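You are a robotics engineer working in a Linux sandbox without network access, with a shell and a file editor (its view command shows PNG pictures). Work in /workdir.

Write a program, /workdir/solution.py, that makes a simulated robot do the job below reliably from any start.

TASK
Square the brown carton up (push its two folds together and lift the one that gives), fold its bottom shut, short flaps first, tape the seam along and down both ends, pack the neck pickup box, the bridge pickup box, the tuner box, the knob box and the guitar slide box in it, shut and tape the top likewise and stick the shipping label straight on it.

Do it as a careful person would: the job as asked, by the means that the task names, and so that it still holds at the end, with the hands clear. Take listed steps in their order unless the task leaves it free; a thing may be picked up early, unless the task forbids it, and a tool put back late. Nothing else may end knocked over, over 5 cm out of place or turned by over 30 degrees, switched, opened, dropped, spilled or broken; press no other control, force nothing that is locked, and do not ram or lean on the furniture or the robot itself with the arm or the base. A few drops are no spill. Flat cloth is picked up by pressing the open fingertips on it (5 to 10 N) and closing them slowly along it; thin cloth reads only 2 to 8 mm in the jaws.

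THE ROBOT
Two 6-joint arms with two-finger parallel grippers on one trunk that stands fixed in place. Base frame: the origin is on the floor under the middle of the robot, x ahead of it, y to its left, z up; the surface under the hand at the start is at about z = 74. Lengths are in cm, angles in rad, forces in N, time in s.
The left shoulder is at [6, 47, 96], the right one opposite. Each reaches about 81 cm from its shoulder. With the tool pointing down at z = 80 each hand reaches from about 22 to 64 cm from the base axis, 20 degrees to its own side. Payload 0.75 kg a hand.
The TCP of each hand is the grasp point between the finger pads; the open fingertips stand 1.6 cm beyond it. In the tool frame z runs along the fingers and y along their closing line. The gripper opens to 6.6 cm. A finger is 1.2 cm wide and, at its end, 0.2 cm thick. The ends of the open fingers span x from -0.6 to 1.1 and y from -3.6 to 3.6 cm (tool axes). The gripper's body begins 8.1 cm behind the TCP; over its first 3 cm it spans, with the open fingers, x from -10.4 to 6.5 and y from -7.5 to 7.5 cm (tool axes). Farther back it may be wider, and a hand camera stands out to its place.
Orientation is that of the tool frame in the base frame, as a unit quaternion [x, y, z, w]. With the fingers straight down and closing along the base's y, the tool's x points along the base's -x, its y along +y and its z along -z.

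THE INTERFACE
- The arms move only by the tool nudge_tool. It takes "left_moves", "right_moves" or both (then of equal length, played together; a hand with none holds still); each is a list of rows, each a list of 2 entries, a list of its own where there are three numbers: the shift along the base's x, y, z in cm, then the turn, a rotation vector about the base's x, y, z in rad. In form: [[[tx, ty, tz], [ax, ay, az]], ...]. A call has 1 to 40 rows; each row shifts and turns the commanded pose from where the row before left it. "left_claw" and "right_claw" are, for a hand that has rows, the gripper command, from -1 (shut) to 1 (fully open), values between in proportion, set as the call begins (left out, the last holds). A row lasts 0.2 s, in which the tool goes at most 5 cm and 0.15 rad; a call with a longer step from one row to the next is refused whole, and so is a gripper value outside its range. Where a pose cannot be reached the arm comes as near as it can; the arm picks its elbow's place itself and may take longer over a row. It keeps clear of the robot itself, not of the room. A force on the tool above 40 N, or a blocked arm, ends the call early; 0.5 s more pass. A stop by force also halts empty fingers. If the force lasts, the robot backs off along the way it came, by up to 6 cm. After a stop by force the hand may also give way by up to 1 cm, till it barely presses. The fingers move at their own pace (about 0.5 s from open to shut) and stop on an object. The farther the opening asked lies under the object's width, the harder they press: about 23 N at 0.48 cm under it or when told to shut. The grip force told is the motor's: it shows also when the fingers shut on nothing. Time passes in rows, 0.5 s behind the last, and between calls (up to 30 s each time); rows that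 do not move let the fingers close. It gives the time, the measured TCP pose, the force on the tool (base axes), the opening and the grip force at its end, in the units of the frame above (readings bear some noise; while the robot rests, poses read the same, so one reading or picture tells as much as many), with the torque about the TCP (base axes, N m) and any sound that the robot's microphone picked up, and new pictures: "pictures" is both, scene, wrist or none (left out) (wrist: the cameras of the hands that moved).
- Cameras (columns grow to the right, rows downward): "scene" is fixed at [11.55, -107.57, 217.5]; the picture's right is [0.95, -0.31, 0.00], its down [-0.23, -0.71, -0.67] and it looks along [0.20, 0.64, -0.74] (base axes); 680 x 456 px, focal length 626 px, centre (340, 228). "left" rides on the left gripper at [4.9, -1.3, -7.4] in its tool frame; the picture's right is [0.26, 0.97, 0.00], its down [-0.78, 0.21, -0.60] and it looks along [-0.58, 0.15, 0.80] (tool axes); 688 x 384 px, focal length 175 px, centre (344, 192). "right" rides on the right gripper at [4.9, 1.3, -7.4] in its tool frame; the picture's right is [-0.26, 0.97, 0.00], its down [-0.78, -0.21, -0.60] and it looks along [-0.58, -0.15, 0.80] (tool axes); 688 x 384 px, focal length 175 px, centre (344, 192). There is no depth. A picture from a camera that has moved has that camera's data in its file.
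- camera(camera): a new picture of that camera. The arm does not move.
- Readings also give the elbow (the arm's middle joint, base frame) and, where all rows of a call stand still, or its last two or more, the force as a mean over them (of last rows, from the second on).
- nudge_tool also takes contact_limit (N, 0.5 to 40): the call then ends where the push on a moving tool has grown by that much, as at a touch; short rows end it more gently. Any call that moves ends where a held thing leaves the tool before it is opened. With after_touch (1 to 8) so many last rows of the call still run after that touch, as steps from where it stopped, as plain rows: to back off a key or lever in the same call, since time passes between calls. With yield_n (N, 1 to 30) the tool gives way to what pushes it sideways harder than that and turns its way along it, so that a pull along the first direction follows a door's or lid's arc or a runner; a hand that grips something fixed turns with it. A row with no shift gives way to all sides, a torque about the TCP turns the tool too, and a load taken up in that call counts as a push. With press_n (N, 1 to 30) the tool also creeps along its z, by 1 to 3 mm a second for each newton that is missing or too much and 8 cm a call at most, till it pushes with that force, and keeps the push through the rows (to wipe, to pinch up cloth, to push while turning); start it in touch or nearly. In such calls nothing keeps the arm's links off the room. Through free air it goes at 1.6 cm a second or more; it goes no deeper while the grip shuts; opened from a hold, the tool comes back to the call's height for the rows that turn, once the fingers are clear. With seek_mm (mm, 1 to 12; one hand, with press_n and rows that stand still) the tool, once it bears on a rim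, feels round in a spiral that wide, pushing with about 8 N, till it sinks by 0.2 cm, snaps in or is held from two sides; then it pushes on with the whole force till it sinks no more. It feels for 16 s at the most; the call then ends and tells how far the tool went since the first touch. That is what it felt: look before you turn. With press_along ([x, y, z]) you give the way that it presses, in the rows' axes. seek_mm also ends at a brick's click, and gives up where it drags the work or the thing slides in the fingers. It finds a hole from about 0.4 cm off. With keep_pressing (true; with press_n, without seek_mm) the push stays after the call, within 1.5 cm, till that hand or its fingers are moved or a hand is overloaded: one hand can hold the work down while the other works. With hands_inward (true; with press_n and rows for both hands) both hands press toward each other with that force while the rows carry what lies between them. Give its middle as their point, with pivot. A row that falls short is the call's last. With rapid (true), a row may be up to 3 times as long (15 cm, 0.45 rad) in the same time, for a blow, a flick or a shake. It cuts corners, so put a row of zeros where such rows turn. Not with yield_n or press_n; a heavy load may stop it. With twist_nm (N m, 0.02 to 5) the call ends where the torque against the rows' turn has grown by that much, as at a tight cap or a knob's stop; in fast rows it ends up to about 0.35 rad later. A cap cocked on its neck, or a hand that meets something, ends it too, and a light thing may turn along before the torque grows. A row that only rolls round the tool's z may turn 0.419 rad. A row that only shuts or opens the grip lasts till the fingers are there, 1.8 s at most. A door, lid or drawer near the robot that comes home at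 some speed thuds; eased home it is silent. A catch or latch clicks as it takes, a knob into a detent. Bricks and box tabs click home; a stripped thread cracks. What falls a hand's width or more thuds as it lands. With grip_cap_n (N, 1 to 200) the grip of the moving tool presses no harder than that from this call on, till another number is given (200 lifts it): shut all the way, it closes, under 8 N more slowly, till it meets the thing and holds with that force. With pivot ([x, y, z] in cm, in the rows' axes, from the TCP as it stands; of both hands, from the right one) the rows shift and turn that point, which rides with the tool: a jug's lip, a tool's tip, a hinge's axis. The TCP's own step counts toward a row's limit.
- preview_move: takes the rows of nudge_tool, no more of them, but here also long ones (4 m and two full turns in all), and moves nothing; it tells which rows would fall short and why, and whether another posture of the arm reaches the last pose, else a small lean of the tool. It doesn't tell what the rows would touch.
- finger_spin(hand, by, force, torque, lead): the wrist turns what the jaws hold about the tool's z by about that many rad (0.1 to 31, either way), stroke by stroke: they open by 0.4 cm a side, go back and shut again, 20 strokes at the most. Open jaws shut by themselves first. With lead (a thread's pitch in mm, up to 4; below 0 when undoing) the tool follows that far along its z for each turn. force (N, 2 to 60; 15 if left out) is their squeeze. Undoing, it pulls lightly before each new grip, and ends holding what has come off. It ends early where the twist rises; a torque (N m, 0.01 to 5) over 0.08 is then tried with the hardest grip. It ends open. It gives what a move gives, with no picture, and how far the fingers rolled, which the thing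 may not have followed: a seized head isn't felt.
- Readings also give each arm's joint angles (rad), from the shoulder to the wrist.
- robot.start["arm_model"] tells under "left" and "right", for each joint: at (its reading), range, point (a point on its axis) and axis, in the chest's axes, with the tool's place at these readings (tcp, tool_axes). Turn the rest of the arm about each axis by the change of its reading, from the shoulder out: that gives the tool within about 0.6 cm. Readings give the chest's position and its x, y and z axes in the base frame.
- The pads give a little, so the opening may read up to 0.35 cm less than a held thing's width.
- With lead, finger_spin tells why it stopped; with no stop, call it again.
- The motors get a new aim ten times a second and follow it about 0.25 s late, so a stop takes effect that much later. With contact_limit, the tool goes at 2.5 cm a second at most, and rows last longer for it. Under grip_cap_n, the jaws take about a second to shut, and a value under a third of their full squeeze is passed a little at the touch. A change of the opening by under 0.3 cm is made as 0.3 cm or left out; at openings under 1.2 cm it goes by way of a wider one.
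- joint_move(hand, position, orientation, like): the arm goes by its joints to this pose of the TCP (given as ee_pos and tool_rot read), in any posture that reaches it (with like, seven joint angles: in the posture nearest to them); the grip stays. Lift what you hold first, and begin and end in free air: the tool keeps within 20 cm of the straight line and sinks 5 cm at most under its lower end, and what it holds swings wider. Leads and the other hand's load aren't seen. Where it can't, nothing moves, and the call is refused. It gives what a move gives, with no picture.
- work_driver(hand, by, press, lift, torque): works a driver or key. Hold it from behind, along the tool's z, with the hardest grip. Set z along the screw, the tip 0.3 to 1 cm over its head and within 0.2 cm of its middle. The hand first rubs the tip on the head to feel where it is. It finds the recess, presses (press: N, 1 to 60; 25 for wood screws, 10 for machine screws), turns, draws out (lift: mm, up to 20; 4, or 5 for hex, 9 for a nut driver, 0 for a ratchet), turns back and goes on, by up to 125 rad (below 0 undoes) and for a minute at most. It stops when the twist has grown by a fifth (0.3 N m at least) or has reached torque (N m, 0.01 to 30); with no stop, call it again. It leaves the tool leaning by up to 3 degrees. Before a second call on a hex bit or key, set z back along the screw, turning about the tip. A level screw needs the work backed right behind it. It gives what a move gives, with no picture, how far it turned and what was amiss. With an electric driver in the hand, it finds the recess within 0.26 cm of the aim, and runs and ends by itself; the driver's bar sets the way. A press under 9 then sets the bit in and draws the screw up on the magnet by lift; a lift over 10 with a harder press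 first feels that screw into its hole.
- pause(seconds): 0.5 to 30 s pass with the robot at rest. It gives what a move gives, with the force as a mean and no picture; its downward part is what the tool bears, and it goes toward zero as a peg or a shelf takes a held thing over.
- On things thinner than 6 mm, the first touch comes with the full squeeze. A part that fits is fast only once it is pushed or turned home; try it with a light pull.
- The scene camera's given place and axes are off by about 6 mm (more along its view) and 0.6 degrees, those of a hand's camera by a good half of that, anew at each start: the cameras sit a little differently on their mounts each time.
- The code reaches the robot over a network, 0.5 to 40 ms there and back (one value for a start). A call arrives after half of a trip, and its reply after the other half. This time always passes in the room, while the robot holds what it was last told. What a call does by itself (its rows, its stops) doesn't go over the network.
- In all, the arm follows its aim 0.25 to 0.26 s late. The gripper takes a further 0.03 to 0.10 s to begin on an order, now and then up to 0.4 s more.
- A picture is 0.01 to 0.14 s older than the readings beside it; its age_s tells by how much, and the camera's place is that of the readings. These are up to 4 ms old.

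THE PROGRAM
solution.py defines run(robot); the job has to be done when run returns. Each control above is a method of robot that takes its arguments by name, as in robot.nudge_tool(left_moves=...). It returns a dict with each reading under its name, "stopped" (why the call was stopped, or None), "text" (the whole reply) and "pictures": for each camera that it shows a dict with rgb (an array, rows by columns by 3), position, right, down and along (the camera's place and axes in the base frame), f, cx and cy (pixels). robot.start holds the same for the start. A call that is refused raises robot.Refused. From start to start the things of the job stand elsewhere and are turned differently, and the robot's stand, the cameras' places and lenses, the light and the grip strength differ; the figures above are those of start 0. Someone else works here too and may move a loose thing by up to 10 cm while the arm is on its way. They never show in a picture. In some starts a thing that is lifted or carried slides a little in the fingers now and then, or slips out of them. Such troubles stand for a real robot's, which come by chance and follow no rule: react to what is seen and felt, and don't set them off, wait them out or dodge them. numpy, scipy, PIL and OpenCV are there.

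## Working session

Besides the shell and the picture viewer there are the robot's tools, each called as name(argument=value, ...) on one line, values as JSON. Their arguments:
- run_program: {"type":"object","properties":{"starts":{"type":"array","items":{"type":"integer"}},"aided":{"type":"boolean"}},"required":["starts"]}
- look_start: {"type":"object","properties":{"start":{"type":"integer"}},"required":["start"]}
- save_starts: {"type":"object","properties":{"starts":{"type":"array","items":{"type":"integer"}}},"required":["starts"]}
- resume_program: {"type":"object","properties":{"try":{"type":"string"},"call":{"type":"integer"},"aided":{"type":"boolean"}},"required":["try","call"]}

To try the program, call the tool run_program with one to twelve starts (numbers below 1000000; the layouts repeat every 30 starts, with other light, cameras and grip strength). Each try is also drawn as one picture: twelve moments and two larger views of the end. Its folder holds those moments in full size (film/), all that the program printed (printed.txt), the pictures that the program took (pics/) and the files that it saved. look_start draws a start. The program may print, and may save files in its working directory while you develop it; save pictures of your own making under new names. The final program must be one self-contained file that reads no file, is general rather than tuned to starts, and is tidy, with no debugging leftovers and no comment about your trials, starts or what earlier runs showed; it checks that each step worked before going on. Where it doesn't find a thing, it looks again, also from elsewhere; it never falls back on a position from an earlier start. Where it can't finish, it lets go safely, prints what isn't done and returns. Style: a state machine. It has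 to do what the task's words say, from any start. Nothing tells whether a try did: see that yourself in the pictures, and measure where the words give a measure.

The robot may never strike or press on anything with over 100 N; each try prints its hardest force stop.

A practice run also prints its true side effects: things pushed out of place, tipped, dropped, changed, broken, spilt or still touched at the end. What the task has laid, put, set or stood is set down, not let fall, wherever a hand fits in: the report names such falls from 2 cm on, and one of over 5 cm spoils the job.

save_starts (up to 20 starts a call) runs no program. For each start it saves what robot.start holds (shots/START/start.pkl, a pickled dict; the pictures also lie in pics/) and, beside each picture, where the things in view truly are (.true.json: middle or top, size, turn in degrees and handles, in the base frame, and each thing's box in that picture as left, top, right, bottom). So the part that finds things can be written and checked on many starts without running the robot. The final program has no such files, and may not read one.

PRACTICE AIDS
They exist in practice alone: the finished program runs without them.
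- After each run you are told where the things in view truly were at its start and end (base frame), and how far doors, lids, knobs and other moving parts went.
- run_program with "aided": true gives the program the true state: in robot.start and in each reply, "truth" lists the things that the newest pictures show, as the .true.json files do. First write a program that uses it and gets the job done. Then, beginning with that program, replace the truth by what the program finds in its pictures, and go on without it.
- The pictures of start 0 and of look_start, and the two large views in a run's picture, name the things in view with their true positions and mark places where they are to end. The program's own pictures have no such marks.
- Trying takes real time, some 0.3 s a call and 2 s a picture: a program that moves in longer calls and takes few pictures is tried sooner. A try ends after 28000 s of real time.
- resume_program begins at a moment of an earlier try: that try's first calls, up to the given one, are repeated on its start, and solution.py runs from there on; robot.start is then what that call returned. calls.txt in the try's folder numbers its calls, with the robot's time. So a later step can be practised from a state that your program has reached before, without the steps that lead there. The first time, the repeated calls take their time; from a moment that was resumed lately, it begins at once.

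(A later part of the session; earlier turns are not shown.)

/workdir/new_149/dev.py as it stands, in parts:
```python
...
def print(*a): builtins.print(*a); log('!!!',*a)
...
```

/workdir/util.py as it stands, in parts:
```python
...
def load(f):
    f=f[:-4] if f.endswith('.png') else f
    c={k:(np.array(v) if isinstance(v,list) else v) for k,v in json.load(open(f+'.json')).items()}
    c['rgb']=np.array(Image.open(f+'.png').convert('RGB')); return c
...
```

run_program(starts=[154,155,156,157,158,159,160,161,162,163,164,165])

```text
start 154: the program ran to its end; ended at 1066 s after 648 calls; force stops 0; side effects: none; picture: runs/150_start154/film.png
truly, at the start (base frame, cm): neck pickup box middle [36.3, 36.4, 75.8], turned -94.0 degrees; brown carton inside top [41.3, 17.6, 82.3], turned -92.0 degrees; bridge pickup box middle [49.0, 35.6, 75.8], turned -70.0 degrees; tuner box middle [37.3, 49.1, 75.7], turned -41.0 degrees; knob box middle [48.6, 50.3, 75.3], turned 107.0 degrees; guitar slide box middle [44.3, -43.6, 75.5], turned -165.0 degrees; shipping label middle [62.4, 34.3, 81.5], turned -52.0 degrees; brown carton back bottom flap middle [36.2, 1.8, 75.1], turned to 0.0 degrees (shut 90.0, open 0.0); brown carton front bottom flap middle [36.6, 17.7, 74.2], turned to 0.0 degrees (shut 90.0, open 0.0); brown carton back wall middle [45.3, 1.5, 75.1], turned to 178.0 degrees (shut 90.0, open 0.0); brown carton left bottom flap middle [37.1, 20.7, 74.8], turned to 0.0 degrees (shut 90.0, open 0.0); brown carton left wall middle [45.8, 20.5, 74.8], turned to 2.0 degrees (shut 90.0, open 0.0); brown carton back top flap middle [54.4, 1.3, 75.1], turned to 0.0 degrees (shut 90.0, open 0.0); brown carton front top flap middle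 [54.9, 17.3, 74.2], turned to 0.0 degrees (shut 90.0, open 0.0); brown carton left top flap middle [54.6, 20.3, 74.8], turned to 0.0 degrees (shut 90.0, open 0.0); label feeder middle [64.5, 35.9, 77.7], turned -52.0 degrees
truly, at the end (base frame, cm): shipping label middle [38.8, 0.4, 84.5], turned -163.0 degrees; brown carton left wall middle [38.6, 11.4, 79.2], turned to 89.7 degrees (shut 90.0, open 0.0); brown carton left top flap middle [40.0, 7.5, 83.9], turned to 89.8 degrees (shut 90.0, open 0.0); label feeder middle [64.5, 35.9, 77.7], turned -52.0 degrees; brown carton front top flap middle [46.3, 2.3, 84.3], turned to 90.1 degrees (shut 90.0, open 0.0); brown carton back top flap middle [38.6, -0.6, 84.3], turned to 90.0 degrees (shut 90.0, open 0.0); brown carton back wall middle [34.7, -1.9, 79.2], turned to 90.3 degrees (shut 90.0, open 0.0)
truly, parts that move: brown carton back bottom flap turns from 90 (shut) to 0 (open) degrees: 0 at the start, 0 to 90.3 on the way, 90 at the end; brown carton front bottom flap turns from 90 (shut) to 0 (open) degrees: 0 at the start, -0.1 to 90.3 on the way, 90 at the end; brown carton back wall turns from 90 (shut) to 0 (open) degrees: 178 at the start, 45 to 178 on the way, 90.3 at the end; brown carton left bottom flap turns from 90 (shut) to 0 (open) degrees: 0 at the start, -21.6 to 107.6 on the way, 89.7 at the end; brown carton left wall turns from 90 (shut) to 0 (open) degrees: 2 at the start, 2 to 90.9 on the way, 89.7 at the end; brown carton back top flap turns from 90 (shut) to 0 (open) degrees: 0 at the start, -89.9 to 90.3 on the way, 90 at the end; brown carton front top flap turns from 90 (shut) to 0 (open) degrees: 0 at the start, -95.5 to 90.3 on the way, 90.1 at the end; brown carton left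 top flap turns from 90 (shut) to 0 (open) degrees: 0 at the start, -76.3 to 103.6 on the way, 89.8 at the end
fold_bottom: the flaps are not folded in

start 155: the program ran to its end; ended at 1067 s after 662 calls; force stops 0; side effects: none; picture: runs/150_start155/film.png
truly, at the start (base frame, cm): neck pickup box middle [38.1, 36.4, 75.8], turned -72.0 degrees; brown carton inside top [42.2, 14.9, 82.3], turned -108.0 degrees; bridge pickup box middle [48.9, 39.0, 75.8], turned 15.0 degrees; tuner box middle [35.6, 50.1, 75.7], turned 31.0 degrees; knob box middle [48.1, 55.2, 75.3], turned 46.0 degrees; guitar slide box middle [53.3, -31.3, 75.5], turned -47.0 degrees; shipping label middle [62.7, 45.6, 81.5], turned -87.0 degrees; brown carton left bottom flap middle [39.1, 19.1, 74.8], turned to 0.0 degrees (shut 90.0, open 0.0); brown carton front bottom flap middle [37.8, 16.3, 74.2], turned to 0.0 degrees (shut 90.0, open 0.0); brown carton left wall middle [47.4, 16.5, 74.8], turned to 2.0 degrees (shut 90.0, open 0.0); label feeder middle [65.3, 45.8, 77.7], turned -87.0 degrees; brown carton left top flap middle [55.7, 13.8, 74.8], turned to 0.0 degrees (shut 90.0, open 0.0); brown carton front top flap middle [55.2, 10.8, 74.2], turned to 0.0 degrees (shut 90.0, open 0.0)
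truly, at the end (base frame, cm): shipping label middle [40.0, 7.8, 84.5], turned -161.0 degrees; brown carton left top flap middle [40.5, 15.0, 83.9], turned to 89.7 degrees (shut 90.0, open 0.0); brown carton left wall middle [39.1, 18.8, 79.2], turned to 89.8 degrees (shut 90.0, open 0.0); brown carton front top flap middle [46.9, 9.8, 84.3], turned to 90.0 degrees (shut 90.0, open 0.0); brown carton back top flap middle [39.2, 6.9, 84.3], turned to 90.0 degrees (shut 90.0, open 0.0); brown carton back wall middle [35.4, 5.5, 79.2], turned to 90.2 degrees (shut 90.0, open 0.0); brown carton right top flap middle [45.5, 1.7, 83.9], turned to 89.7 degrees (shut 90.0, open 0.0); label feeder middle [65.3, 45.8, 77.7], turned -87.0 degrees
truly, parts that move: brown carton left bottom flap turns from 90 (shut) to 0 (open) degrees: 0 at the start, -25 to 108.5 on the way, 89.7 at the end; brown carton front bottom flap turns from 90 (shut) to 0 (open) degrees: 0 at the start, -0.1 to 90.3 on the way, 90 at the end; brown carton left wall turns from 90 (shut) to 0 (open) degrees: 2 at the start, 2 to 91.1 on the way, 89.8 at the end; brown carton left top flap turns from 90 (shut) to 0 (open) degrees: 0 at the start, -73.5 to 99.9 on the way, 89.7 at the end; brown carton front top flap turns from 90 (shut) to 0 (open) degrees: 0 at the start, -98.8 to 90.3 on the way, 90 at the end; brown carton back wall turns from 90 (shut) to 0 (open) degrees: 178 at the start, 45 to 178 on the way, 90.2 at the end; brown carton back top flap turns from 90 (shut) to 0 (open) degrees: 0 at the start, -90.7 to 90.3 on the way, 90 at the end; brown carton back bottom flap turns from 90 (shut) to 0 (open) degrees: 0 at the start, 0 to 90.3 on the way, 90 at the end

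start 156: the program ran to its end; ended at 1092 s after 663 calls; force stops 0; side effects: none; picture: runs/150_start156/film.png
truly, at the start (base frame, cm): neck pickup box middle [37.1, 64.0, 75.8], turned -155.0 degrees; brown carton inside top [45.8, 27.2, 82.3], turned -110.0 degrees; bridge pickup box middle [42.1, 54.1, 75.8], turned -170.0 degrees; tuner box middle [29.5, 49.9, 75.7], turned 92.0 degrees; knob box middle [47.5, 62.1, 75.3], turned 158.0 degrees; guitar slide box middle [41.9, -28.6, 75.5], turned 86.0 degrees; shipping label middle [54.3, 48.0, 81.5], turned -90.0 degrees; brown carton back bottom flap middle [36.0, 13.8, 75.1], turned to 0.0 degrees (shut 90.0, open 0.0); brown carton back wall middle [44.5, 10.7, 75.1], turned to 178.0 degrees (shut 90.0, open 0.0); brown carton left bottom flap middle [42.8, 31.5, 74.8], turned to 0.0 degrees (shut 90.0, open 0.0); brown carton back top flap middle [53.1, 7.6, 75.1], turned to 0.0 degrees (shut 90.0, open 0.0); red tape gun middle [46.2, -14.3, 76.9], turned 5.0 degrees; label feeder middle [56.9, 48.0, 77.7], turned -90.0 degrees; brown carton front bottom flap middle [41.4, 28.8, 74.2], turned to 0.0 degrees (shut 90.0, open 0.0); brown carton left wall middle [51.0, 28.6, 74.8], turned to 2.0 degrees (shut 90.0, open 0.0); brown carton front top flap middle [58.6, 22.6, 74.2], turned to 0.0 degrees (shut 90.0, open 0.0)
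truly, at the end (base frame, cm): brown carton middle [50.3, 12.8, 79.2], turned -67.0 degrees; shipping label middle [39.5, 8.7, 84.5], turned -157.0 degrees; brown carton left top flap middle [40.0, 16.1, 83.9], turned to 89.8 degrees (shut 90.0, open 0.0); brown carton left wall middle [38.3, 19.8, 79.2], turned to 89.9 degrees (shut 90.0, open 0.0); brown carton front top flap middle [46.6, 11.2, 84.3], turned to 90.1 degrees (shut 90.0, open 0.0); brown carton back top flap middle [39.0, 7.9, 84.3], turned to 90.0 degrees (shut 90.0, open 0.0); label feeder middle [56.9, 48.0, 77.7], turned -90.0 degrees; brown carton back wall middle [35.3, 6.3, 79.2], turned to 90.1 degrees (shut 90.0, open 0.0); brown carton right top flap middle [45.6, 3.0, 83.9], turned to 89.8 degrees (shut 90.0, open 0.0)
truly, parts that move: brown carton back bottom flap turns from 90 (shut) to 0 (open) degrees: 0 at the start, 0 to 90.3 on the way, 90 at the end; brown carton back wall turns from 90 (shut) to 0 (open) degrees: 178 at the start, 45 to 178 on the way, 90.1 at the end; brown carton left bottom flap turns from 90 (shut) to 0 (open) degrees: 0 at the start, -20.3 to 109.9 on the way, 89.7 at the end; brown carton back top flap turns from 90 (shut) to 0 (open) degrees: 0 at the start, -96.3 to 90.3 on the way, 90 at the end; brown carton front bottom flap turns from 90 (shut) to 0 (open) degrees: 0 at the start, -0.1 to 90.3 on the way, 90 at the end; brown carton left wall turns from 90 (shut) to 0 (open) degrees: 2 at the start, 2 to 90.9 on the way, 89.9 at the end; brown carton front top flap turns from 90 (shut) to 0 (open) degrees: 0 at the start, -104.7 to 90.3 on the way, 90.1 at the end; brown carton left top flap turns from 90 (shut) to 0 (open) degrees: 0 at the start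, -81.1 to 105.8 on the way, 89.8 at the end

start 157: the program ran to its end; ended at 1020 s after 623 calls; force stops 0; side effects: none; picture: runs/150_start157/film.png
truly, at the start (base frame, cm): brown carton middle [48.8, 14.0, 74.2], turned -90.0 degrees; neck pickup box middle [34.3, 33.8, 75.8], turned -113.0 degrees; brown carton inside top [44.3, 14.0, 82.3], turned -90.0 degrees; bridge pickup box middle [49.5, 39.4, 75.8], turned 130.0 degrees; tuner box middle [37.9, 51.3, 75.7], turned 65.0 degrees; knob box middle [52.6, 52.6, 75.3], turned -135.0 degrees; guitar slide box middle [56.0, -43.1, 75.5], turned 74.0 degrees; shipping label middle [59.3, 38.0, 81.5], turned -90.0 degrees; brown carton back bottom flap middle [39.7, -2.0, 75.1], turned to 0.0 degrees (shut 90.0, open 0.0); brown carton right bottom flap middle [40.1, -5.0, 74.5], turned to -0.0 degrees (shut 90.0, open 0.0); brown carton front bottom flap middle [39.7, 14.0, 74.2], turned to 0.0 degrees (shut 90.0, open 0.0); brown carton back wall middle [48.8, -2.0, 75.1], turned to 178.0 degrees (shut 90.0, open 0.0); brown carton right wall middle [48.8, -5.0, 74.5], turned to 2.0 degrees (shut 90.0, open 0.0); brown carton left bottom flap middle [40.0, 17.0, 74.8], turned to 0.0 degrees (shut 90.0, open 0.0); brown carton left wall middle [48.8, 17.0, 74.8], turned to 2.0 degrees (shut 90.0, open 0.0); brown carton back top flap middle [57.9, -2.0, 75.1], turned to 0.0 degrees (shut 90.0, open 0.0)
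truly, at the end (base frame, cm): shipping label middle [38.4, -0.6, 84.5], turned -158.0 degrees; brown carton left top flap middle [39.2, 7.0, 83.9], turned to 89.8 degrees (shut 90.0, open 0.0); brown carton left wall middle [37.6, 10.7, 79.2], turned to 89.7 degrees (shut 90.0, open 0.0); label feeder middle [61.9, 38.0, 77.7], turned -90.0 degrees; brown carton front top flap middle [45.7, 2.0, 84.3], turned to 90.1 degrees (shut 90.0, open 0.0); brown carton back top flap middle [38.2, -1.2, 84.3], turned to 90.0 degrees (shut 90.0, open 0.0)
truly, parts that move: brown carton back bottom flap turns from 90 (shut) to 0 (open) degrees: 0 at the start, 0 to 90.3 on the way, 90 at the end; brown carton right bottom flap turns from 90 (shut) to 0 (open) degrees: -0 at the start, -21.6 to 107.8 on the way, 89.7 at the end; brown carton front bottom flap turns from 90 (shut) to 0 (open) degrees: 0 at the start, -0.1 to 90.3 on the way, 90 at the end; brown carton back wall turns from 90 (shut) to 0 (open) degrees: 178 at the start, 45 to 178 on the way, 90.3 at the end; brown carton right wall turns from 90 (shut) to 0 (open) degrees: 2 at the start, 2 to 135 on the way, 89.7 at the end; brown carton left bottom flap turns from 90 (shut) to 0 (open) degrees: 0 at the start, -22.8 to 108.2 on the way, 89.7 at the end; brown carton left wall turns from 90 (shut) to 0 (open) degrees: 2 at the start, 2 to 90.9 on the way, 89.7 at the end; brown carton back top flap turns from 90 (shut) to 0 (open) degrees: 0 at the start, -94 to 90.3 on the way, 90 at the end

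start 158: the program ran to its end; ended at 1152 s after 699 calls; force stops 0; side effects: none; picture: runs/150_start158/film.png
truly, at the start (base frame, cm): brown carton middle [33.1, 14.1, 74.2], turned -93.0 degrees; neck pickup box middle [30.2, 41.0, 75.8], turned -123.0 degrees; brown carton inside top [28.6, 14.3, 82.3], turned -93.0 degrees; bridge pickup box middle [41.4, 40.6, 75.8], turned -59.0 degrees; tuner box middle [31.4, 54.5, 75.7], turned 59.0 degrees; knob box middle [42.5, 60.3, 75.3], turned 175.0 degrees; guitar slide box middle [43.1, -33.6, 75.5], turned -19.0 degrees; shipping label middle [51.9, 43.7, 81.5], turned -75.0 degrees; brown carton back wall middle [32.2, -1.9, 75.1], turned to 178.0 degrees (shut 90.0, open 0.0); brown carton back bottom flap middle [23.1, -1.4, 75.1], turned to 0.0 degrees (shut 90.0, open 0.0); brown carton back top flap middle [41.3, -2.4, 75.1], turned to 0.0 degrees (shut 90.0, open 0.0); brown carton front bottom flap middle [23.9, 14.5, 74.2], turned to 0.0 degrees (shut 90.0, open 0.0); brown carton left wall middle [33.2, 17.1, 74.8], turned to 2.0 degrees (shut 90.0, open 0.0); brown carton left bottom flap middle [24.5, 17.5, 74.8], turned to 0.0 degrees (shut 90.0, open 0.0); brown carton front top flap middle [42.2, 13.6, 74.2], turned to 0.0 degrees (shut 90.0, open 0.0); brown carton left top flap middle [42.0, 16.6, 74.8], turned to 0.0 degrees (shut 90.0, open 0.0)
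truly, at the end (base frame, cm): shipping label middle [39.8, 7.3, 84.5], turned -161.0 degrees; brown carton left top flap middle [40.7, 14.1, 83.9], turned to 89.8 degrees (shut 90.0, open 0.0); brown carton left wall middle [39.3, 18.0, 79.2], turned to 89.8 degrees (shut 90.0, open 0.0); label feeder middle [54.5, 44.3, 77.7], turned -75.0 degrees; brown carton front top flap middle [46.9, 8.8, 84.3], turned to 90.0 degrees (shut 90.0, open 0.0); brown carton back top flap middle [39.2, 6.0, 84.3], turned to 90.0 degrees (shut 90.0, open 0.0); brown carton back wall middle [35.3, 4.7, 79.2], turned to 90.2 degrees (shut 90.0, open 0.0); brown carton right top flap middle [45.4, 0.7, 83.9], turned to 89.8 degrees (shut 90.0, open 0.0)
truly, parts that move: brown carton back wall turns from 90 (shut) to 0 (open) degrees: 178 at the start, 45 to 178 on the way, 90.2 at the end; brown carton back bottom flap turns from 90 (shut) to 0 (open) degrees: 0 at the start, 0 to 90.3 on the way, 90 at the end; brown carton back top flap turns from 90 (shut) to 0 (open) degrees: 0 at the start, -91.7 to 90.3 on the way, 90 at the end; brown carton front bottom flap turns from 90 (shut) to 0 (open) degrees: 0 at the start, -0.5 to 90.3 on the way, 90 at the end; brown carton left wall turns from 90 (shut) to 0 (open) degrees: 2 at the start, 2 to 135 on the way, 89.8 at the end; brown carton left bottom flap turns from 90 (shut) to 0 (open) degrees: 0 at the start, -22.6 to 110.7 on the way, 89.7 at the end; brown carton front top flap turns from 90 (shut) to 0 (open) degrees: 0 at the start, -96.1 to 90.3 on the way, 90 at the end; brown carton left top flap turns from 90 (shut) to 0 (open) degrees: 0 at the start, -74.4 to 103.4 on the way, 89.8 at the end
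square_up: the fold did not give
tape_top: stopped in row 9 (right hand): the held thing left the tool; the commanded pose is now the measured one

start 159: the program ran to its end; ended at 1074 s after 655 calls; force stops 0; side effects: none; picture: runs/150_start159/film.png
truly, at the start (base frame, cm): brown carton middle [43.8, 14.0, 74.2], turned -90.0 degrees; neck pickup box middle [50.1, 52.0, 75.8], turned -2.0 degrees; brown carton inside top [39.3, 14.0, 82.3], turned -90.0 degrees; bridge pickup box middle [35.5, 34.9, 75.8], turned 162.0 degrees; tuner box middle [28.7, 44.9, 75.7], turned 91.0 degrees; knob box middle [61.7, 25.6, 75.3], turned -106.0 degrees; guitar slide box middle [45.7, -43.9, 75.5], turned 77.0 degrees; shipping label middle [54.3, 38.0, 81.5], turned -90.0 degrees; brown carton back bottom flap middle [34.7, -2.0, 75.1], turned to 0.0 degrees (shut 90.0, open 0.0); brown carton right bottom flap middle [35.1, -5.0, 74.5], turned to -0.0 degrees (shut 90.0, open 0.0); brown carton back wall middle [43.8, -2.0, 75.1], turned to 178.0 degrees (shut 90.0, open 0.0); brown carton right wall middle [43.8, -5.0, 74.5], turned to 2.0 degrees (shut 90.0, open 0.0); brown carton front bottom flap middle [34.7, 14.0, 74.2], turned to 0.0 degrees (shut 90.0, open 0.0); brown carton left bottom flap middle [35.1, 17.0, 74.8], turned to 0.0 degrees (shut 90.0, open 0.0); brown carton left wall middle [43.8, 17.0, 74.8], turned to 2.0 degrees (shut 90.0, open 0.0); brown carton back top flap middle [52.9, -2.0, 75.1], turned to 0.0 degrees (shut 90.0, open 0.0)
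truly, at the end (base frame, cm): shipping label middle [38.6, -1.4, 84.5], turned -159.0 degrees; label feeder middle [56.9, 38.0, 77.7], turned -90.0 degrees; brown carton left wall middle [38.1, 10.4, 79.2], turned to 89.7 degrees (shut 90.0, open 0.0); brown carton left top flap middle [39.6, 6.6, 83.9], turned to 89.8 degrees (shut 90.0, open 0.0); brown carton front top flap middle [46.0, 1.5, 84.3], turned to 90.1 degrees (shut 90.0, open 0.0); brown carton back top flap middle [38.3, -1.6, 84.3], turned to 90.0 degrees (shut 90.0, open 0.0)
truly, parts that move: brown carton back bottom flap turns from 90 (shut) to 0 (open) degrees: 0 at the start, 0 to 90.3 on the way, 90 at the end; brown carton right bottom flap turns from 90 (shut) to 0 (open) degrees: -0 at the start, -21.9 to 105.5 on the way, 89.7 at the end; brown carton back wall turns from 90 (shut) to 0 (open) degrees: 178 at the start, 45 to 178 on the way, 90.3 at the end; brown carton right wall turns from 90 (shut) to 0 (open) degrees: 2 at the start, 2 to 135 on the way, 89.7 at the end; brown carton front bottom flap turns from 90 (shut) to 0 (open) degrees: 0 at the start, -0.1 to 90.3 on the way, 90 at the end; brown carton left bottom flap turns from 90 (shut) to 0 (open) degrees: 0 at the start, -22 to 113.9 on the way, 89.7 at the end; brown carton left wall turns from 90 (shut) to 0 (open) degrees: 2 at the start, 2 to 91.5 on the way, 89.7 at the end; brown carton back top flap turns from 90 (shut) to 0 (open) degrees: 0 at the start, -93 to 90.3 on the way, 90 at the end
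pack_boxes: stopped in row 3 (left hand): the held thing left the tool; the commanded pose is now the measured one

start 160: the program ran to its end; ended at 1066 s after 655 calls; force stops 0; side effects: none; picture: runs/150_start160/film.png
truly, at the start (base frame, cm): neck pickup box middle [29.9, 37.0, 75.8], turned -114.0 degrees; brown carton inside top [39.3, 14.0, 82.3], turned -90.0 degrees; bridge pickup box middle [61.4, 14.9, 75.8], turned -90.0 degrees; tuner box middle [39.9, 54.3, 75.7], turned 133.0 degrees; knob box middle [29.7, 52.6, 75.3], turned 87.0 degrees; guitar slide box middle [43.3, -41.9, 75.5], turned -77.0 degrees; shipping label middle [54.3, 38.0, 81.5], turned -90.0 degrees; brown carton back bottom flap middle [34.7, -2.0, 75.1], turned to 0.0 degrees (shut 90.0, open 0.0); brown carton back wall middle [43.8, -2.0, 75.1], turned to 178.0 degrees (shut 90.0, open 0.0); brown carton front bottom flap middle [34.7, 14.0, 74.2], turned to 0.0 degrees (shut 90.0, open 0.0); brown carton left bottom flap middle [35.1, 17.0, 74.8], turned to 0.0 degrees (shut 90.0, open 0.0); brown carton back top flap middle [52.9, -2.0, 75.1], turned to 0.0 degrees (shut 90.0, open 0.0); brown carton left wall middle [43.8, 17.0, 74.8], turned to 2.0 degrees (shut 90.0, open 0.0); brown carton front top flap middle [52.9, 14.0, 74.2], turned to 0.0 degrees (shut 90.0, open 0.0); brown carton left top flap middle [52.5, 17.0, 74.8], turned to 0.0 degrees (shut 90.0, open 0.0); label feeder middle [56.9, 38.0, 77.7], turned -90.0 degrees
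truly, at the end (base frame, cm): brown carton middle [49.5, 3.0, 79.2], turned -67.0 degrees; shipping label middle [38.7, -1.6, 84.5], turned -157.0 degrees; label feeder middle [56.9, 38.0, 77.7], turned -90.0 degrees; brown carton left wall middle [37.6, 10.1, 79.2], turned to 89.9 degrees (shut 90.0, open 0.0); brown carton left top flap middle [39.2, 6.4, 83.9], turned to 89.8 degrees (shut 90.0, open 0.0); brown carton front top flap middle [45.8, 1.4, 84.3], turned to 90.1 degrees (shut 90.0, open 0.0); brown carton back top flap middle [38.2, -1.8, 84.3], turned to 90.0 degrees (shut 90.0, open 0.0)
truly, parts that move: brown carton back bottom flap turns from 90 (shut) to 0 (open) degrees: 0 at the start, 0 to 90.3 on the way, 90 at the end; brown carton back wall turns from 90 (shut) to 0 (open) degrees: 178 at the start, 45 to 178 on the way, 90.1 at the end; brown carton front bottom flap turns from 90 (shut) to 0 (open) degrees: 0 at the start, -0.1 to 90.3 on the way, 90 at the end; brown carton left bottom flap turns from 90 (shut) to 0 (open) degrees: 0 at the start, -23.1 to 106.3 on the way, 89.7 at the end; brown carton back top flap turns from 90 (shut) to 0 (open) degrees: 0 at the start, -90.1 to 90.3 on the way, 90 at the end; brown carton left wall turns from 90 (shut) to 0 (open) degrees: 2 at the start, 2 to 135 on the way, 89.9 at the end; brown carton front top flap turns from 90 (shut) to 0 (open) degrees: 0 at the start, -95.7 to 90.3 on the way, 90.1 at the end; brown carton left top flap turns from 90 (shut) to 0 (open) degrees: 0 at the start, -73.2 to 106.1 on the way, 89.8 at the end

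start 161: the program ran to its end; ended at 1050 s after 649 calls; force stops 0; side effects: none; picture: runs/150_start161/film.png
truly, at the start (base frame, cm): neck pickup box middle [35.7, 33.9, 75.8], turned 57.0 degrees; brown carton inside top [44.3, 14.0, 82.3], turned -90.0 degrees; bridge pickup box middle [45.3, 34.0, 75.8], turned -90.0 degrees; tuner box middle [40.6, 47.0, 75.7], turned -9.0 degrees; knob box middle [39.4, 54.5, 75.3], turned 178.0 degrees; guitar slide box middle [52.8, -38.6, 75.5], turned 140.0 degrees; shipping label middle [59.3, 38.0, 81.5], turned -90.0 degrees; brown carton back bottom flap middle [39.7, -2.0, 75.1], turned to 0.0 degrees (shut 90.0, open 0.0); brown carton front bottom flap middle [39.7, 14.0, 74.2], turned to 0.0 degrees (shut 90.0, open 0.0); brown carton back wall middle [48.8, -2.0, 75.1], turned to 178.0 degrees (shut 90.0, open 0.0); brown carton left bottom flap middle [40.1, 17.0, 74.8], turned to 0.0 degrees (shut 90.0, open 0.0); brown carton left wall middle [48.8, 17.0, 74.8], turned to 2.0 degrees (shut 90.0, open 0.0); brown carton back top flap middle [57.9, -2.0, 75.1], turned to 0.0 degrees (shut 90.0, open 0.0); red tape gun middle [51.2, -24.3, 76.9], turned 5.0 degrees; brown carton front top flap middle [57.9, 14.0, 74.2], turned to 0.0 degrees (shut 90.0, open 0.0); brown carton left top flap middle [57.5, 17.0, 74.8], turned to 0.0 degrees (shut 90.0, open 0.0)
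truly, at the end (base frame, cm): brown carton middle [49.2, 3.9, 79.2], turned -67.0 degrees; shipping label middle [38.0, -0.2, 84.5], turned -158.0 degrees; brown carton left top flap middle [38.9, 7.3, 83.9], turned to 89.8 degrees (shut 90.0, open 0.0); brown carton left wall middle [37.4, 11.1, 79.2], turned to 89.9 degrees (shut 90.0, open 0.0); label feeder middle [61.9, 38.0, 77.7], turned -90.0 degrees; brown carton front top flap middle [45.5, 2.3, 84.3], turned to 90.1 degrees (shut 90.0, open 0.0); brown carton back top flap middle [37.9, -0.8, 84.3], turned to 90.0 degrees (shut 90.0, open 0.0)
truly, parts that move: brown carton back bottom flap turns from 90 (shut) to 0 (open) degrees: 0 at the start, 0 to 90.3 on the way, 90 at the end; brown carton front bottom flap turns from 90 (shut) to 0 (open) degrees: 0 at the start, -0.1 to 90.3 on the way, 90 at the end; brown carton back wall turns from 90 (shut) to 0 (open) degrees: 178 at the start, 45 to 178 on the way, 90 at the end; brown carton left bottom flap turns from 90 (shut) to 0 (open) degrees: 0 at the start, -24 to 106.5 on the way, 89.7 at the end; brown carton left wall turns from 90 (shut) to 0 (open) degrees: 2 at the start, 2 to 90.9 on the way, 89.9 at the end; brown carton back top flap turns from 90 (shut) to 0 (open) degrees: 0 at the start, -92.4 to 90.3 on the way, 90 at the end; brown carton front top flap turns from 90 (shut) to 0 (open) degrees: 0 at the start, -99.9 to 90.3 on the way, 90.1 at the end; brown carton left top flap turns from 90 (shut) to 0 (open) degrees: 0 at the start, -74.9 to 102.4 on the way, 89.8 at the end

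start 162: the program ran to its end; ended at 1115 s after 702 calls; force stops 0; side effects: none; picture: runs/150_start162/film.png
truly, at the start (base frame, cm): neck pickup box middle [37.3, 36.0, 75.8], turned 102.0 degrees; brown carton inside top [48.0, 19.0, 82.3], turned -100.0 degrees; bridge pickup box middle [48.6, 43.7, 75.8], turned -38.0 degrees; tuner box middle [47.7, 57.3, 75.7], turned 120.0 degrees; knob box middle [58.5, 57.6, 75.3], turned 130.0 degrees; guitar slide box middle [57.4, -33.6, 75.5], turned -144.0 degrees; shipping label middle [63.1, 42.3, 81.5], turned -94.0 degrees; brown carton back bottom flap middle [40.7, 4.0, 75.1], turned to 0.0 degrees (shut 90.0, open 0.0); brown carton right bottom flap middle [40.6, 1.0, 74.5], turned to -0.0 degrees (shut 90.0, open 0.0); brown carton back wall middle [49.7, 2.5, 75.1], turned to 178.0 degrees (shut 90.0, open 0.0); brown carton right wall middle [49.2, -0.5, 74.5], turned to 2.0 degrees (shut 90.0, open 0.0); brown carton front bottom flap middle [43.4, 19.8, 74.2], turned to 0.0 degrees (shut 90.0, open 0.0); red tape gun middle [48.1, -16.8, 76.9], turned 1.0 degrees; brown carton left bottom flap middle [44.3, 22.7, 74.8], turned to 0.0 degrees (shut 90.0, open 0.0); brown carton back top flap middle [58.7, 0.9, 75.1], turned to 0.0 degrees (shut 90.0, open 0.0); brown carton left wall middle [52.9, 21.2, 74.8], turned to 2.0 degrees (shut 90.0, open 0.0)
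truly, at the end (base frame, cm): shipping label middle [38.2, 6.4, 84.6], turned -158.0 degrees; brown carton left top flap middle [39.3, 14.6, 83.9], turned to 89.8 degrees (shut 90.0, open 0.0); brown carton left wall middle [37.8, 18.4, 79.2], turned to 89.7 degrees (shut 90.0, open 0.0); brown carton front top flap middle [45.7, 9.5, 84.3], turned to 90.1 degrees (shut 90.0, open 0.0); brown carton back top flap middle [38.0, 6.5, 84.3], turned to 90.0 degrees (shut 90.0, open 0.0); brown carton back wall middle [34.2, 5.0, 79.2], turned to 90.3 degrees (shut 90.0, open 0.0); brown carton right top flap middle [44.4, 1.3, 83.9], turned to 89.8 degrees (shut 90.0, open 0.0); label feeder middle [65.7, 42.2, 77.7], turned -94.0 degrees
truly, parts that move: brown carton back bottom flap turns from 90 (shut) to 0 (open) degrees: 0 at the start, 0 to 90.3 on the way, 90 at the end; brown carton right bottom flap turns from 90 (shut) to 0 (open) degrees: -0 at the start, -21.6 to 105.9 on the way, 89.7 at the end; brown carton back wall turns from 90 (shut) to 0 (open) degrees: 178 at the start, 45 to 178 on the way, 90.3 at the end; brown carton right wall turns from 90 (shut) to 0 (open) degrees: 2 at the start, 2 to 135 on the way, 89.7 at the end; brown carton front bottom flap turns from 90 (shut) to 0 (open) degrees: 0 at the start, -0.1 to 90.3 on the way, 90 at the end; brown carton left bottom flap turns from 90 (shut) to 0 (open) degrees: 0 at the start, -24.1 to 105.3 on the way, 89.7 at the end; brown carton back top flap turns from 90 (shut) to 0 (open) degrees: 0 at the start, -92.9 to 90.3 on the way, 90 at the end; brown carton left wall turns from 90 (shut) to 0 (open) degrees: 2 at the start, 2 to 90.8 on the way, 89.7 at the end
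tape_bottom: stopped in row 6 (right hand): the held thing left the tool; the commanded pose is now the measured one

start 163: the program ran to its end; ended at 1019 s after 632 calls; force stops 0; side effects: none; picture: runs/150_start163/film.png
truly, at the start (base frame, cm): brown carton middle [39.8, 12.2, 74.2], turned -68.0 degrees; neck pickup box middle [36.7, 33.6, 75.8], turned 142.0 degrees; brown carton inside top [35.7, 10.6, 82.3], turned -68.0 degrees; bridge pickup box middle [64.9, 24.3, 75.8], turned -85.0 degrees; tuner box middle [44.2, 49.3, 75.7], turned -145.0 degrees; knob box middle [31.8, 54.3, 75.3], turned -176.0 degrees; guitar slide box middle [62.1, -40.9, 75.5], turned 134.0 degrees; shipping label middle [55.0, 39.7, 81.5], turned -83.0 degrees; brown carton back bottom flap middle [37.4, -6.0, 75.1], turned to 0.0 degrees (shut 90.0, open 0.0); label feeder middle [57.6, 40.0, 77.7], turned -83.0 degrees; brown carton front bottom flap middle [31.4, 8.8, 74.2], turned to 0.0 degrees (shut 90.0, open 0.0); brown carton left bottom flap middle [30.6, 11.8, 74.8], turned to 0.0 degrees (shut 90.0, open 0.0); brown carton right bottom flap middle [38.9, -8.6, 74.5], turned to -0.0 degrees (shut 90.0, open 0.0); brown carton back wall middle [45.9, -2.6, 75.1], turned to 178.0 degrees (shut 90.0, open 0.0); brown carton left wall middle [38.7, 15.0, 74.8], turned to 2.0 degrees (shut 90.0, open 0.0); brown carton right wall middle [47.0, -5.4, 74.5], turned to 2.0 degrees (shut 90.0, open 0.0)
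truly, at the end (base frame, cm): brown carton middle [49.9, 0.0, 79.2], turned -70.0 degrees; shipping label middle [38.6, -3.5, 84.5], turned -160.0 degrees; label feeder middle [57.6, 40.0, 77.7], turned -83.0 degrees; brown carton left wall middle [38.3, 7.6, 79.2], turned to 89.8 degrees (shut 90.0, open 0.0); brown carton left top flap middle [39.8, 3.8, 83.9], turned to 89.8 degrees (shut 90.0, open 0.0); brown carton front top flap middle [46.1, -1.4, 84.3], turned to 90.1 degrees (shut 90.0, open 0.0); brown carton back top flap middle [38.4, -4.3, 84.3], turned to 90.0 degrees (shut 90.0, open 0.0)
truly, parts that move: brown carton back bottom flap turns from 90 (shut) to 0 (open) degrees: 0 at the start, 0 to 90.3 on the way, 90 at the end; brown carton front bottom flap turns from 90 (shut) to 0 (open) degrees: 0 at the start, -0.1 to 90.3 on the way, 90 at the end; brown carton left bottom flap turns from 90 (shut) to 0 (open) degrees: 0 at the start, -24.1 to 105.7 on the way, 89.7 at the end; brown carton right bottom flap turns from 90 (shut) to 0 (open) degrees: -0 at the start, -22.5 to 107.4 on the way, 89.7 at the end; brown carton back wall turns from 90 (shut) to 0 (open) degrees: 178 at the start, 45 to 178 on the way, 90.2 at the end; brown carton left wall turns from 90 (shut) to 0 (open) degrees: 2 at the start, 2 to 90.7 on the way, 89.8 at the end; brown carton right wall turns from 90 (shut) to 0 (open) degrees: 2 at the start, 2 to 135 on the way, 89.8 at the end; brown carton left top flap turns from 90 (shut) to 0 (open) degrees: 0 at the start, -72.2 to 106.3 on the way, 89.8 at the end

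start 164: the program ran to its end; ended at 1090 s after 679 calls; force stops 0; side effects: none; picture: runs/150_start164/film.png
truly, at the start (base frame, cm): neck pickup box middle [31.8, 43.4, 75.8], turned 170.0 degrees; brown carton inside top [39.3, 19.0, 82.3], turned -90.0 degrees; bridge pickup box middle [44.5, 40.9, 75.8], turned 154.0 degrees; tuner box middle [30.4, 53.4, 75.7], turned -125.0 degrees; knob box middle [60.1, 31.7, 75.3], turned -90.0 degrees; guitar slide box middle [35.6, -31.2, 75.5], turned -26.0 degrees; shipping label middle [54.3, 43.0, 81.5], turned -90.0 degrees; brown carton back bottom flap middle [34.7, 3.0, 75.1], turned to 0.0 degrees (shut 90.0, open 0.0); brown carton back wall middle [43.8, 3.0, 75.1], turned to 178.0 degrees (shut 90.0, open 0.0); brown carton front bottom flap middle [34.7, 19.0, 74.2], turned to 0.0 degrees (shut 90.0, open 0.0); brown carton left bottom flap middle [35.0, 22.0, 74.8], turned to 0.0 degrees (shut 90.0, open 0.0); brown carton back top flap middle [52.9, 3.0, 75.1], turned to 0.0 degrees (shut 90.0, open 0.0); brown carton left wall middle [43.8, 22.0, 74.8], turned to 2.0 degrees (shut 90.0, open 0.0); red tape gun middle [46.2, -19.3, 76.9], turned 5.0 degrees; brown carton front top flap middle [52.9, 19.0, 74.2], turned to 0.0 degrees (shut 90.0, open 0.0); brown carton left top flap middle [52.5, 22.0, 74.8], turned to 0.0 degrees (shut 90.0, open 0.0)
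truly, at the end (base frame, cm): shipping label middle [38.4, 4.9, 84.5], turned -157.0 degrees; brown carton left top flap middle [38.9, 12.3, 83.9], turned to 89.8 degrees (shut 90.0, open 0.0); brown carton left wall middle [37.3, 16.0, 79.2], turned to 89.8 degrees (shut 90.0, open 0.0); label feeder middle [56.9, 43.0, 77.7], turned -90.0 degrees; brown carton front top flap middle [45.4, 7.3, 84.3], turned to 90.1 degrees (shut 90.0, open 0.0); brown carton back top flap middle [37.9, 4.1, 84.3], turned to 90.0 degrees (shut 90.0, open 0.0); brown carton back wall middle [34.1, 2.5, 79.2], turned to 90.2 degrees (shut 90.0, open 0.0); brown carton right top flap middle [44.4, -0.9, 83.9], turned to 89.8 degrees (shut 90.0, open 0.0)
truly, parts that move: brown carton back bottom flap turns from 90 (shut) to 0 (open) degrees: 0 at the start, 0 to 90.3 on the way, 90 at the end; brown carton back wall turns from 90 (shut) to 0 (open) degrees: 178 at the start, 45 to 178 on the way, 90.2 at the end; brown carton front bottom flap turns from 90 (shut) to 0 (open) degrees: 0 at the start, -0.1 to 90.3 on the way, 90 at the end; brown carton left bottom flap turns from 90 (shut) to 0 (open) degrees: 0 at the start, -23.2 to 107.2 on the way, 89.7 at the end; brown carton back top flap turns from 90 (shut) to 0 (open) degrees: 0 at the start, -92 to 90.3 on the way, 90 at the end; brown carton left wall turns from 90 (shut) to 0 (open) degrees: 2 at the start, 2 to 90.9 on the way, 89.8 at the end; brown carton front top flap turns from 90 (shut) to 0 (open) degrees: 0 at the start, -100.1 to 90.3 on the way, 90.1 at the end; brown carton left top flap turns from 90 (shut) to 0 (open) degrees: 0 at the start, -74.6 to 106.7 on the way, 89.8 at the end

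start 165: the program ran to its end; ended at 1056 s after 626 calls; force stops 0; side effects: none; picture: runs/150_start165/film.png
truly, at the start (base frame, cm): brown carton middle [43.2, 8.9, 74.2], turned -78.0 degrees; neck pickup box middle [34.9, 30.2, 75.8], turned -80.0 degrees; brown carton inside top [38.9, 8.0, 82.3], turned -78.0 degrees; bridge pickup box middle [45.3, 34.0, 75.8], turned -90.0 degrees; tuner box middle [53.3, 53.9, 75.7], turned 165.0 degrees; knob box middle [47.7, 44.8, 75.3], turned -101.0 degrees; guitar slide box middle [57.9, -41.3, 75.5], turned 153.0 degrees; shipping label middle [61.2, 36.4, 81.5], turned -70.0 degrees; brown carton back bottom flap middle [37.6, -8.6, 75.1], turned to 0.0 degrees (shut 90.0, open 0.0); brown carton right bottom flap middle [38.6, -11.5, 74.5], turned to -0.0 degrees (shut 90.0, open 0.0); brown carton front bottom flap middle [34.3, 7.0, 74.2], turned to 0.0 degrees (shut 90.0, open 0.0); brown carton back wall middle [46.5, -6.8, 75.1], turned to 178.0 degrees (shut 90.0, open 0.0); brown carton left bottom flap middle [34.1, 10.0, 74.8], turned to 0.0 degrees (shut 90.0, open 0.0); brown carton right wall middle [47.1, -9.7, 74.5], turned to 2.0 degrees (shut 90.0, open 0.0); brown carton left wall middle [42.6, 11.8, 74.8], turned to 2.0 degrees (shut 90.0, open 0.0); brown carton back top flap middle [55.4, -4.9, 75.1], turned to 0.0 degrees (shut 90.0, open 0.0)
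truly, at the end (base frame, cm): shipping label middle [38.8, 1.4, 84.5], turned -160.0 degrees; brown carton left top flap middle [39.9, 8.7, 83.9], turned to 89.8 degrees (shut 90.0, open 0.0); brown carton left wall middle [38.5, 12.6, 79.2], turned to 89.8 degrees (shut 90.0, open 0.0); label feeder middle [63.7, 37.3, 77.7], turned -70.0 degrees; brown carton front top flap middle [46.2, 3.5, 84.3], turned to 90.1 degrees (shut 90.0, open 0.0); brown carton back top flap middle [38.5, 0.6, 84.3], turned to 90.0 degrees (shut 90.0, open 0.0); brown carton back wall middle [34.7, -0.8, 79.2], turned to 90.2 degrees (shut 90.0, open 0.0)
truly, parts that move: brown carton back bottom flap turns from 90 (shut) to 0 (open) degrees: 0 at the start, 0 to 90.3 on the way, 90 at the end; brown carton right bottom flap turns from 90 (shut) to 0 (open) degrees: -0 at the start, -21.8 to 107.1 on the way, 89.7 at the end; brown carton front bottom flap turns from 90 (shut) to 0 (open) degrees: 0 at the start, -0.1 to 90.3 on the way, 90 at the end; brown carton back wall turns from 90 (shut) to 0 (open) degrees: 178 at the start, 45 to 178 on the way, 90.2 at the end; brown carton left bottom flap turns from 90 (shut) to 0 (open) degrees: 0 at the start, -20.6 to 107.7 on the way, 89.7 at the end; brown carton right wall turns from 90 (shut) to 0 (open) degrees: 2 at the start, 2 to 135 on the way, 89.8 at the end; brown carton left wall turns from 90 (shut) to 0 (open) degrees: 2 at the start, 2 to 90.9 on the way, 89.8 at the end; brown carton back top flap turns from 90 (shut) to 0 (open) degrees: 0 at the start, -89 to 90.3 on the way, 90 at the end
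```

```bash
cd /workdir && cat > check.py <<'E'
import sys,glob,json,numpy as np
from PIL import Image,ImageDraw
run=sys.argv[1]; starts=[int(a) for a in sys.argv[2:]]
num=lambda f:int(f.split('/')[-1][:3])
def data(f):
    d=json.load(open(f)); return np.r_[d['position'],30*np.array(d['along'])]
def nearest(s,cam,ref,win=75):
    r=data(f'runs/149_start136/pics/{ref}_{cam}.json'); fs=[f for f in glob.glob(f'runs/{run}_start{s}/pics/*_{cam}.json') if abs(num(f)-ref)<win]
    return min(fs,key=lambda f:np.linalg.norm(data(f)-r)).replace('.json','.png')
w,h=330,250
for part,name in ((starts[:6],'v'),(starts[6:],'v2')):
    W=Image.new('RGB',(6*w,6*h))
    for i,s in enumerate(part):
        tiles=[]
        for cam,ref in (('left',289),('right',290),('left',593),('right',594)):
            tiles.append(Image.open(nearest(s,cam,ref)).convert('RGB').crop((220,130,440,300)))
        n=num(nearest(s,'left',459)); f=[f for f in sorted(glob.glob(f'runs/{run}_start{s}/pics/*_scene.png')) if num(f)<n][-1]
        d=json.load(open(f.replace('.png','.json'))); v=np.array((41,0,80))-d['position']; z=v@d['along']; x,y=d['cx']+d['f']*(v@d['right'])/z,d['cy']+d['f']*(v@d['down'])/z
        tiles.insert(2,Image.open(f).convert('RGB').crop((int(x-70),int(y-60),int(x+70),int(y+46))))
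        im=Image.open(sorted(glob.glob(f'runs/{run}_start{s}/film/*.png'))[-1]).convert('RGB'); a,b=im.size
        tiles.append(im.crop((int(a*.33),int(b*.3),int(a*.75),int(b*.81))))
        for j,t in enumerate(tiles):
            t=t.resize((w,h),Image.LANCZOS); ImageDraw.Draw(t).text((5,5),str(s),fill='red'); W.paste(t,(w*i,h*j))
    W.save(name+'.png')
E
python3 check.py 150 $(seq 154 165); python3 - <<'E'
import numpy as np
D={154:((46.3,2.3),(38.6,-.6),-163),155:((46.9,9.8),(39.2,6.9),-161),156:((46.6,11.2),(39,7.9),-157),157:((45.7,2),(38.2,-1.2),-158),158:((46.9,8.8),(39.2,6),-161),159:((46,1.5),(38.3,-1.6),-159),160:((45.8,1.4),(38.2,-1.8),-157),161:((45.5,2.3),(37.9,-.8),-158),162:((45.7,9.5),(38,6.5),-158),163:((46.1,-1.4),(38.4,-4.3),-160),164:((45.4,7.3),(37.9,4.1),-157),165:((46.2,3.5),(38.5,.6),-160)}
print({s:float(round(l+180-np.degrees(np.arctan2(a[1]-b[1],a[0]-b[0])),1)) for s,(a,b,l) in D.items()})
E
```

```text
{154: -3.6, 155: -1.6, 156: -0.5, 157: -1.1, 158: -1.0, 159: -0.9, 160: 0.2, 161: -0.2, 162: 0.7, 163: -0.6, 164: -0.1, 165: -0.6}
```

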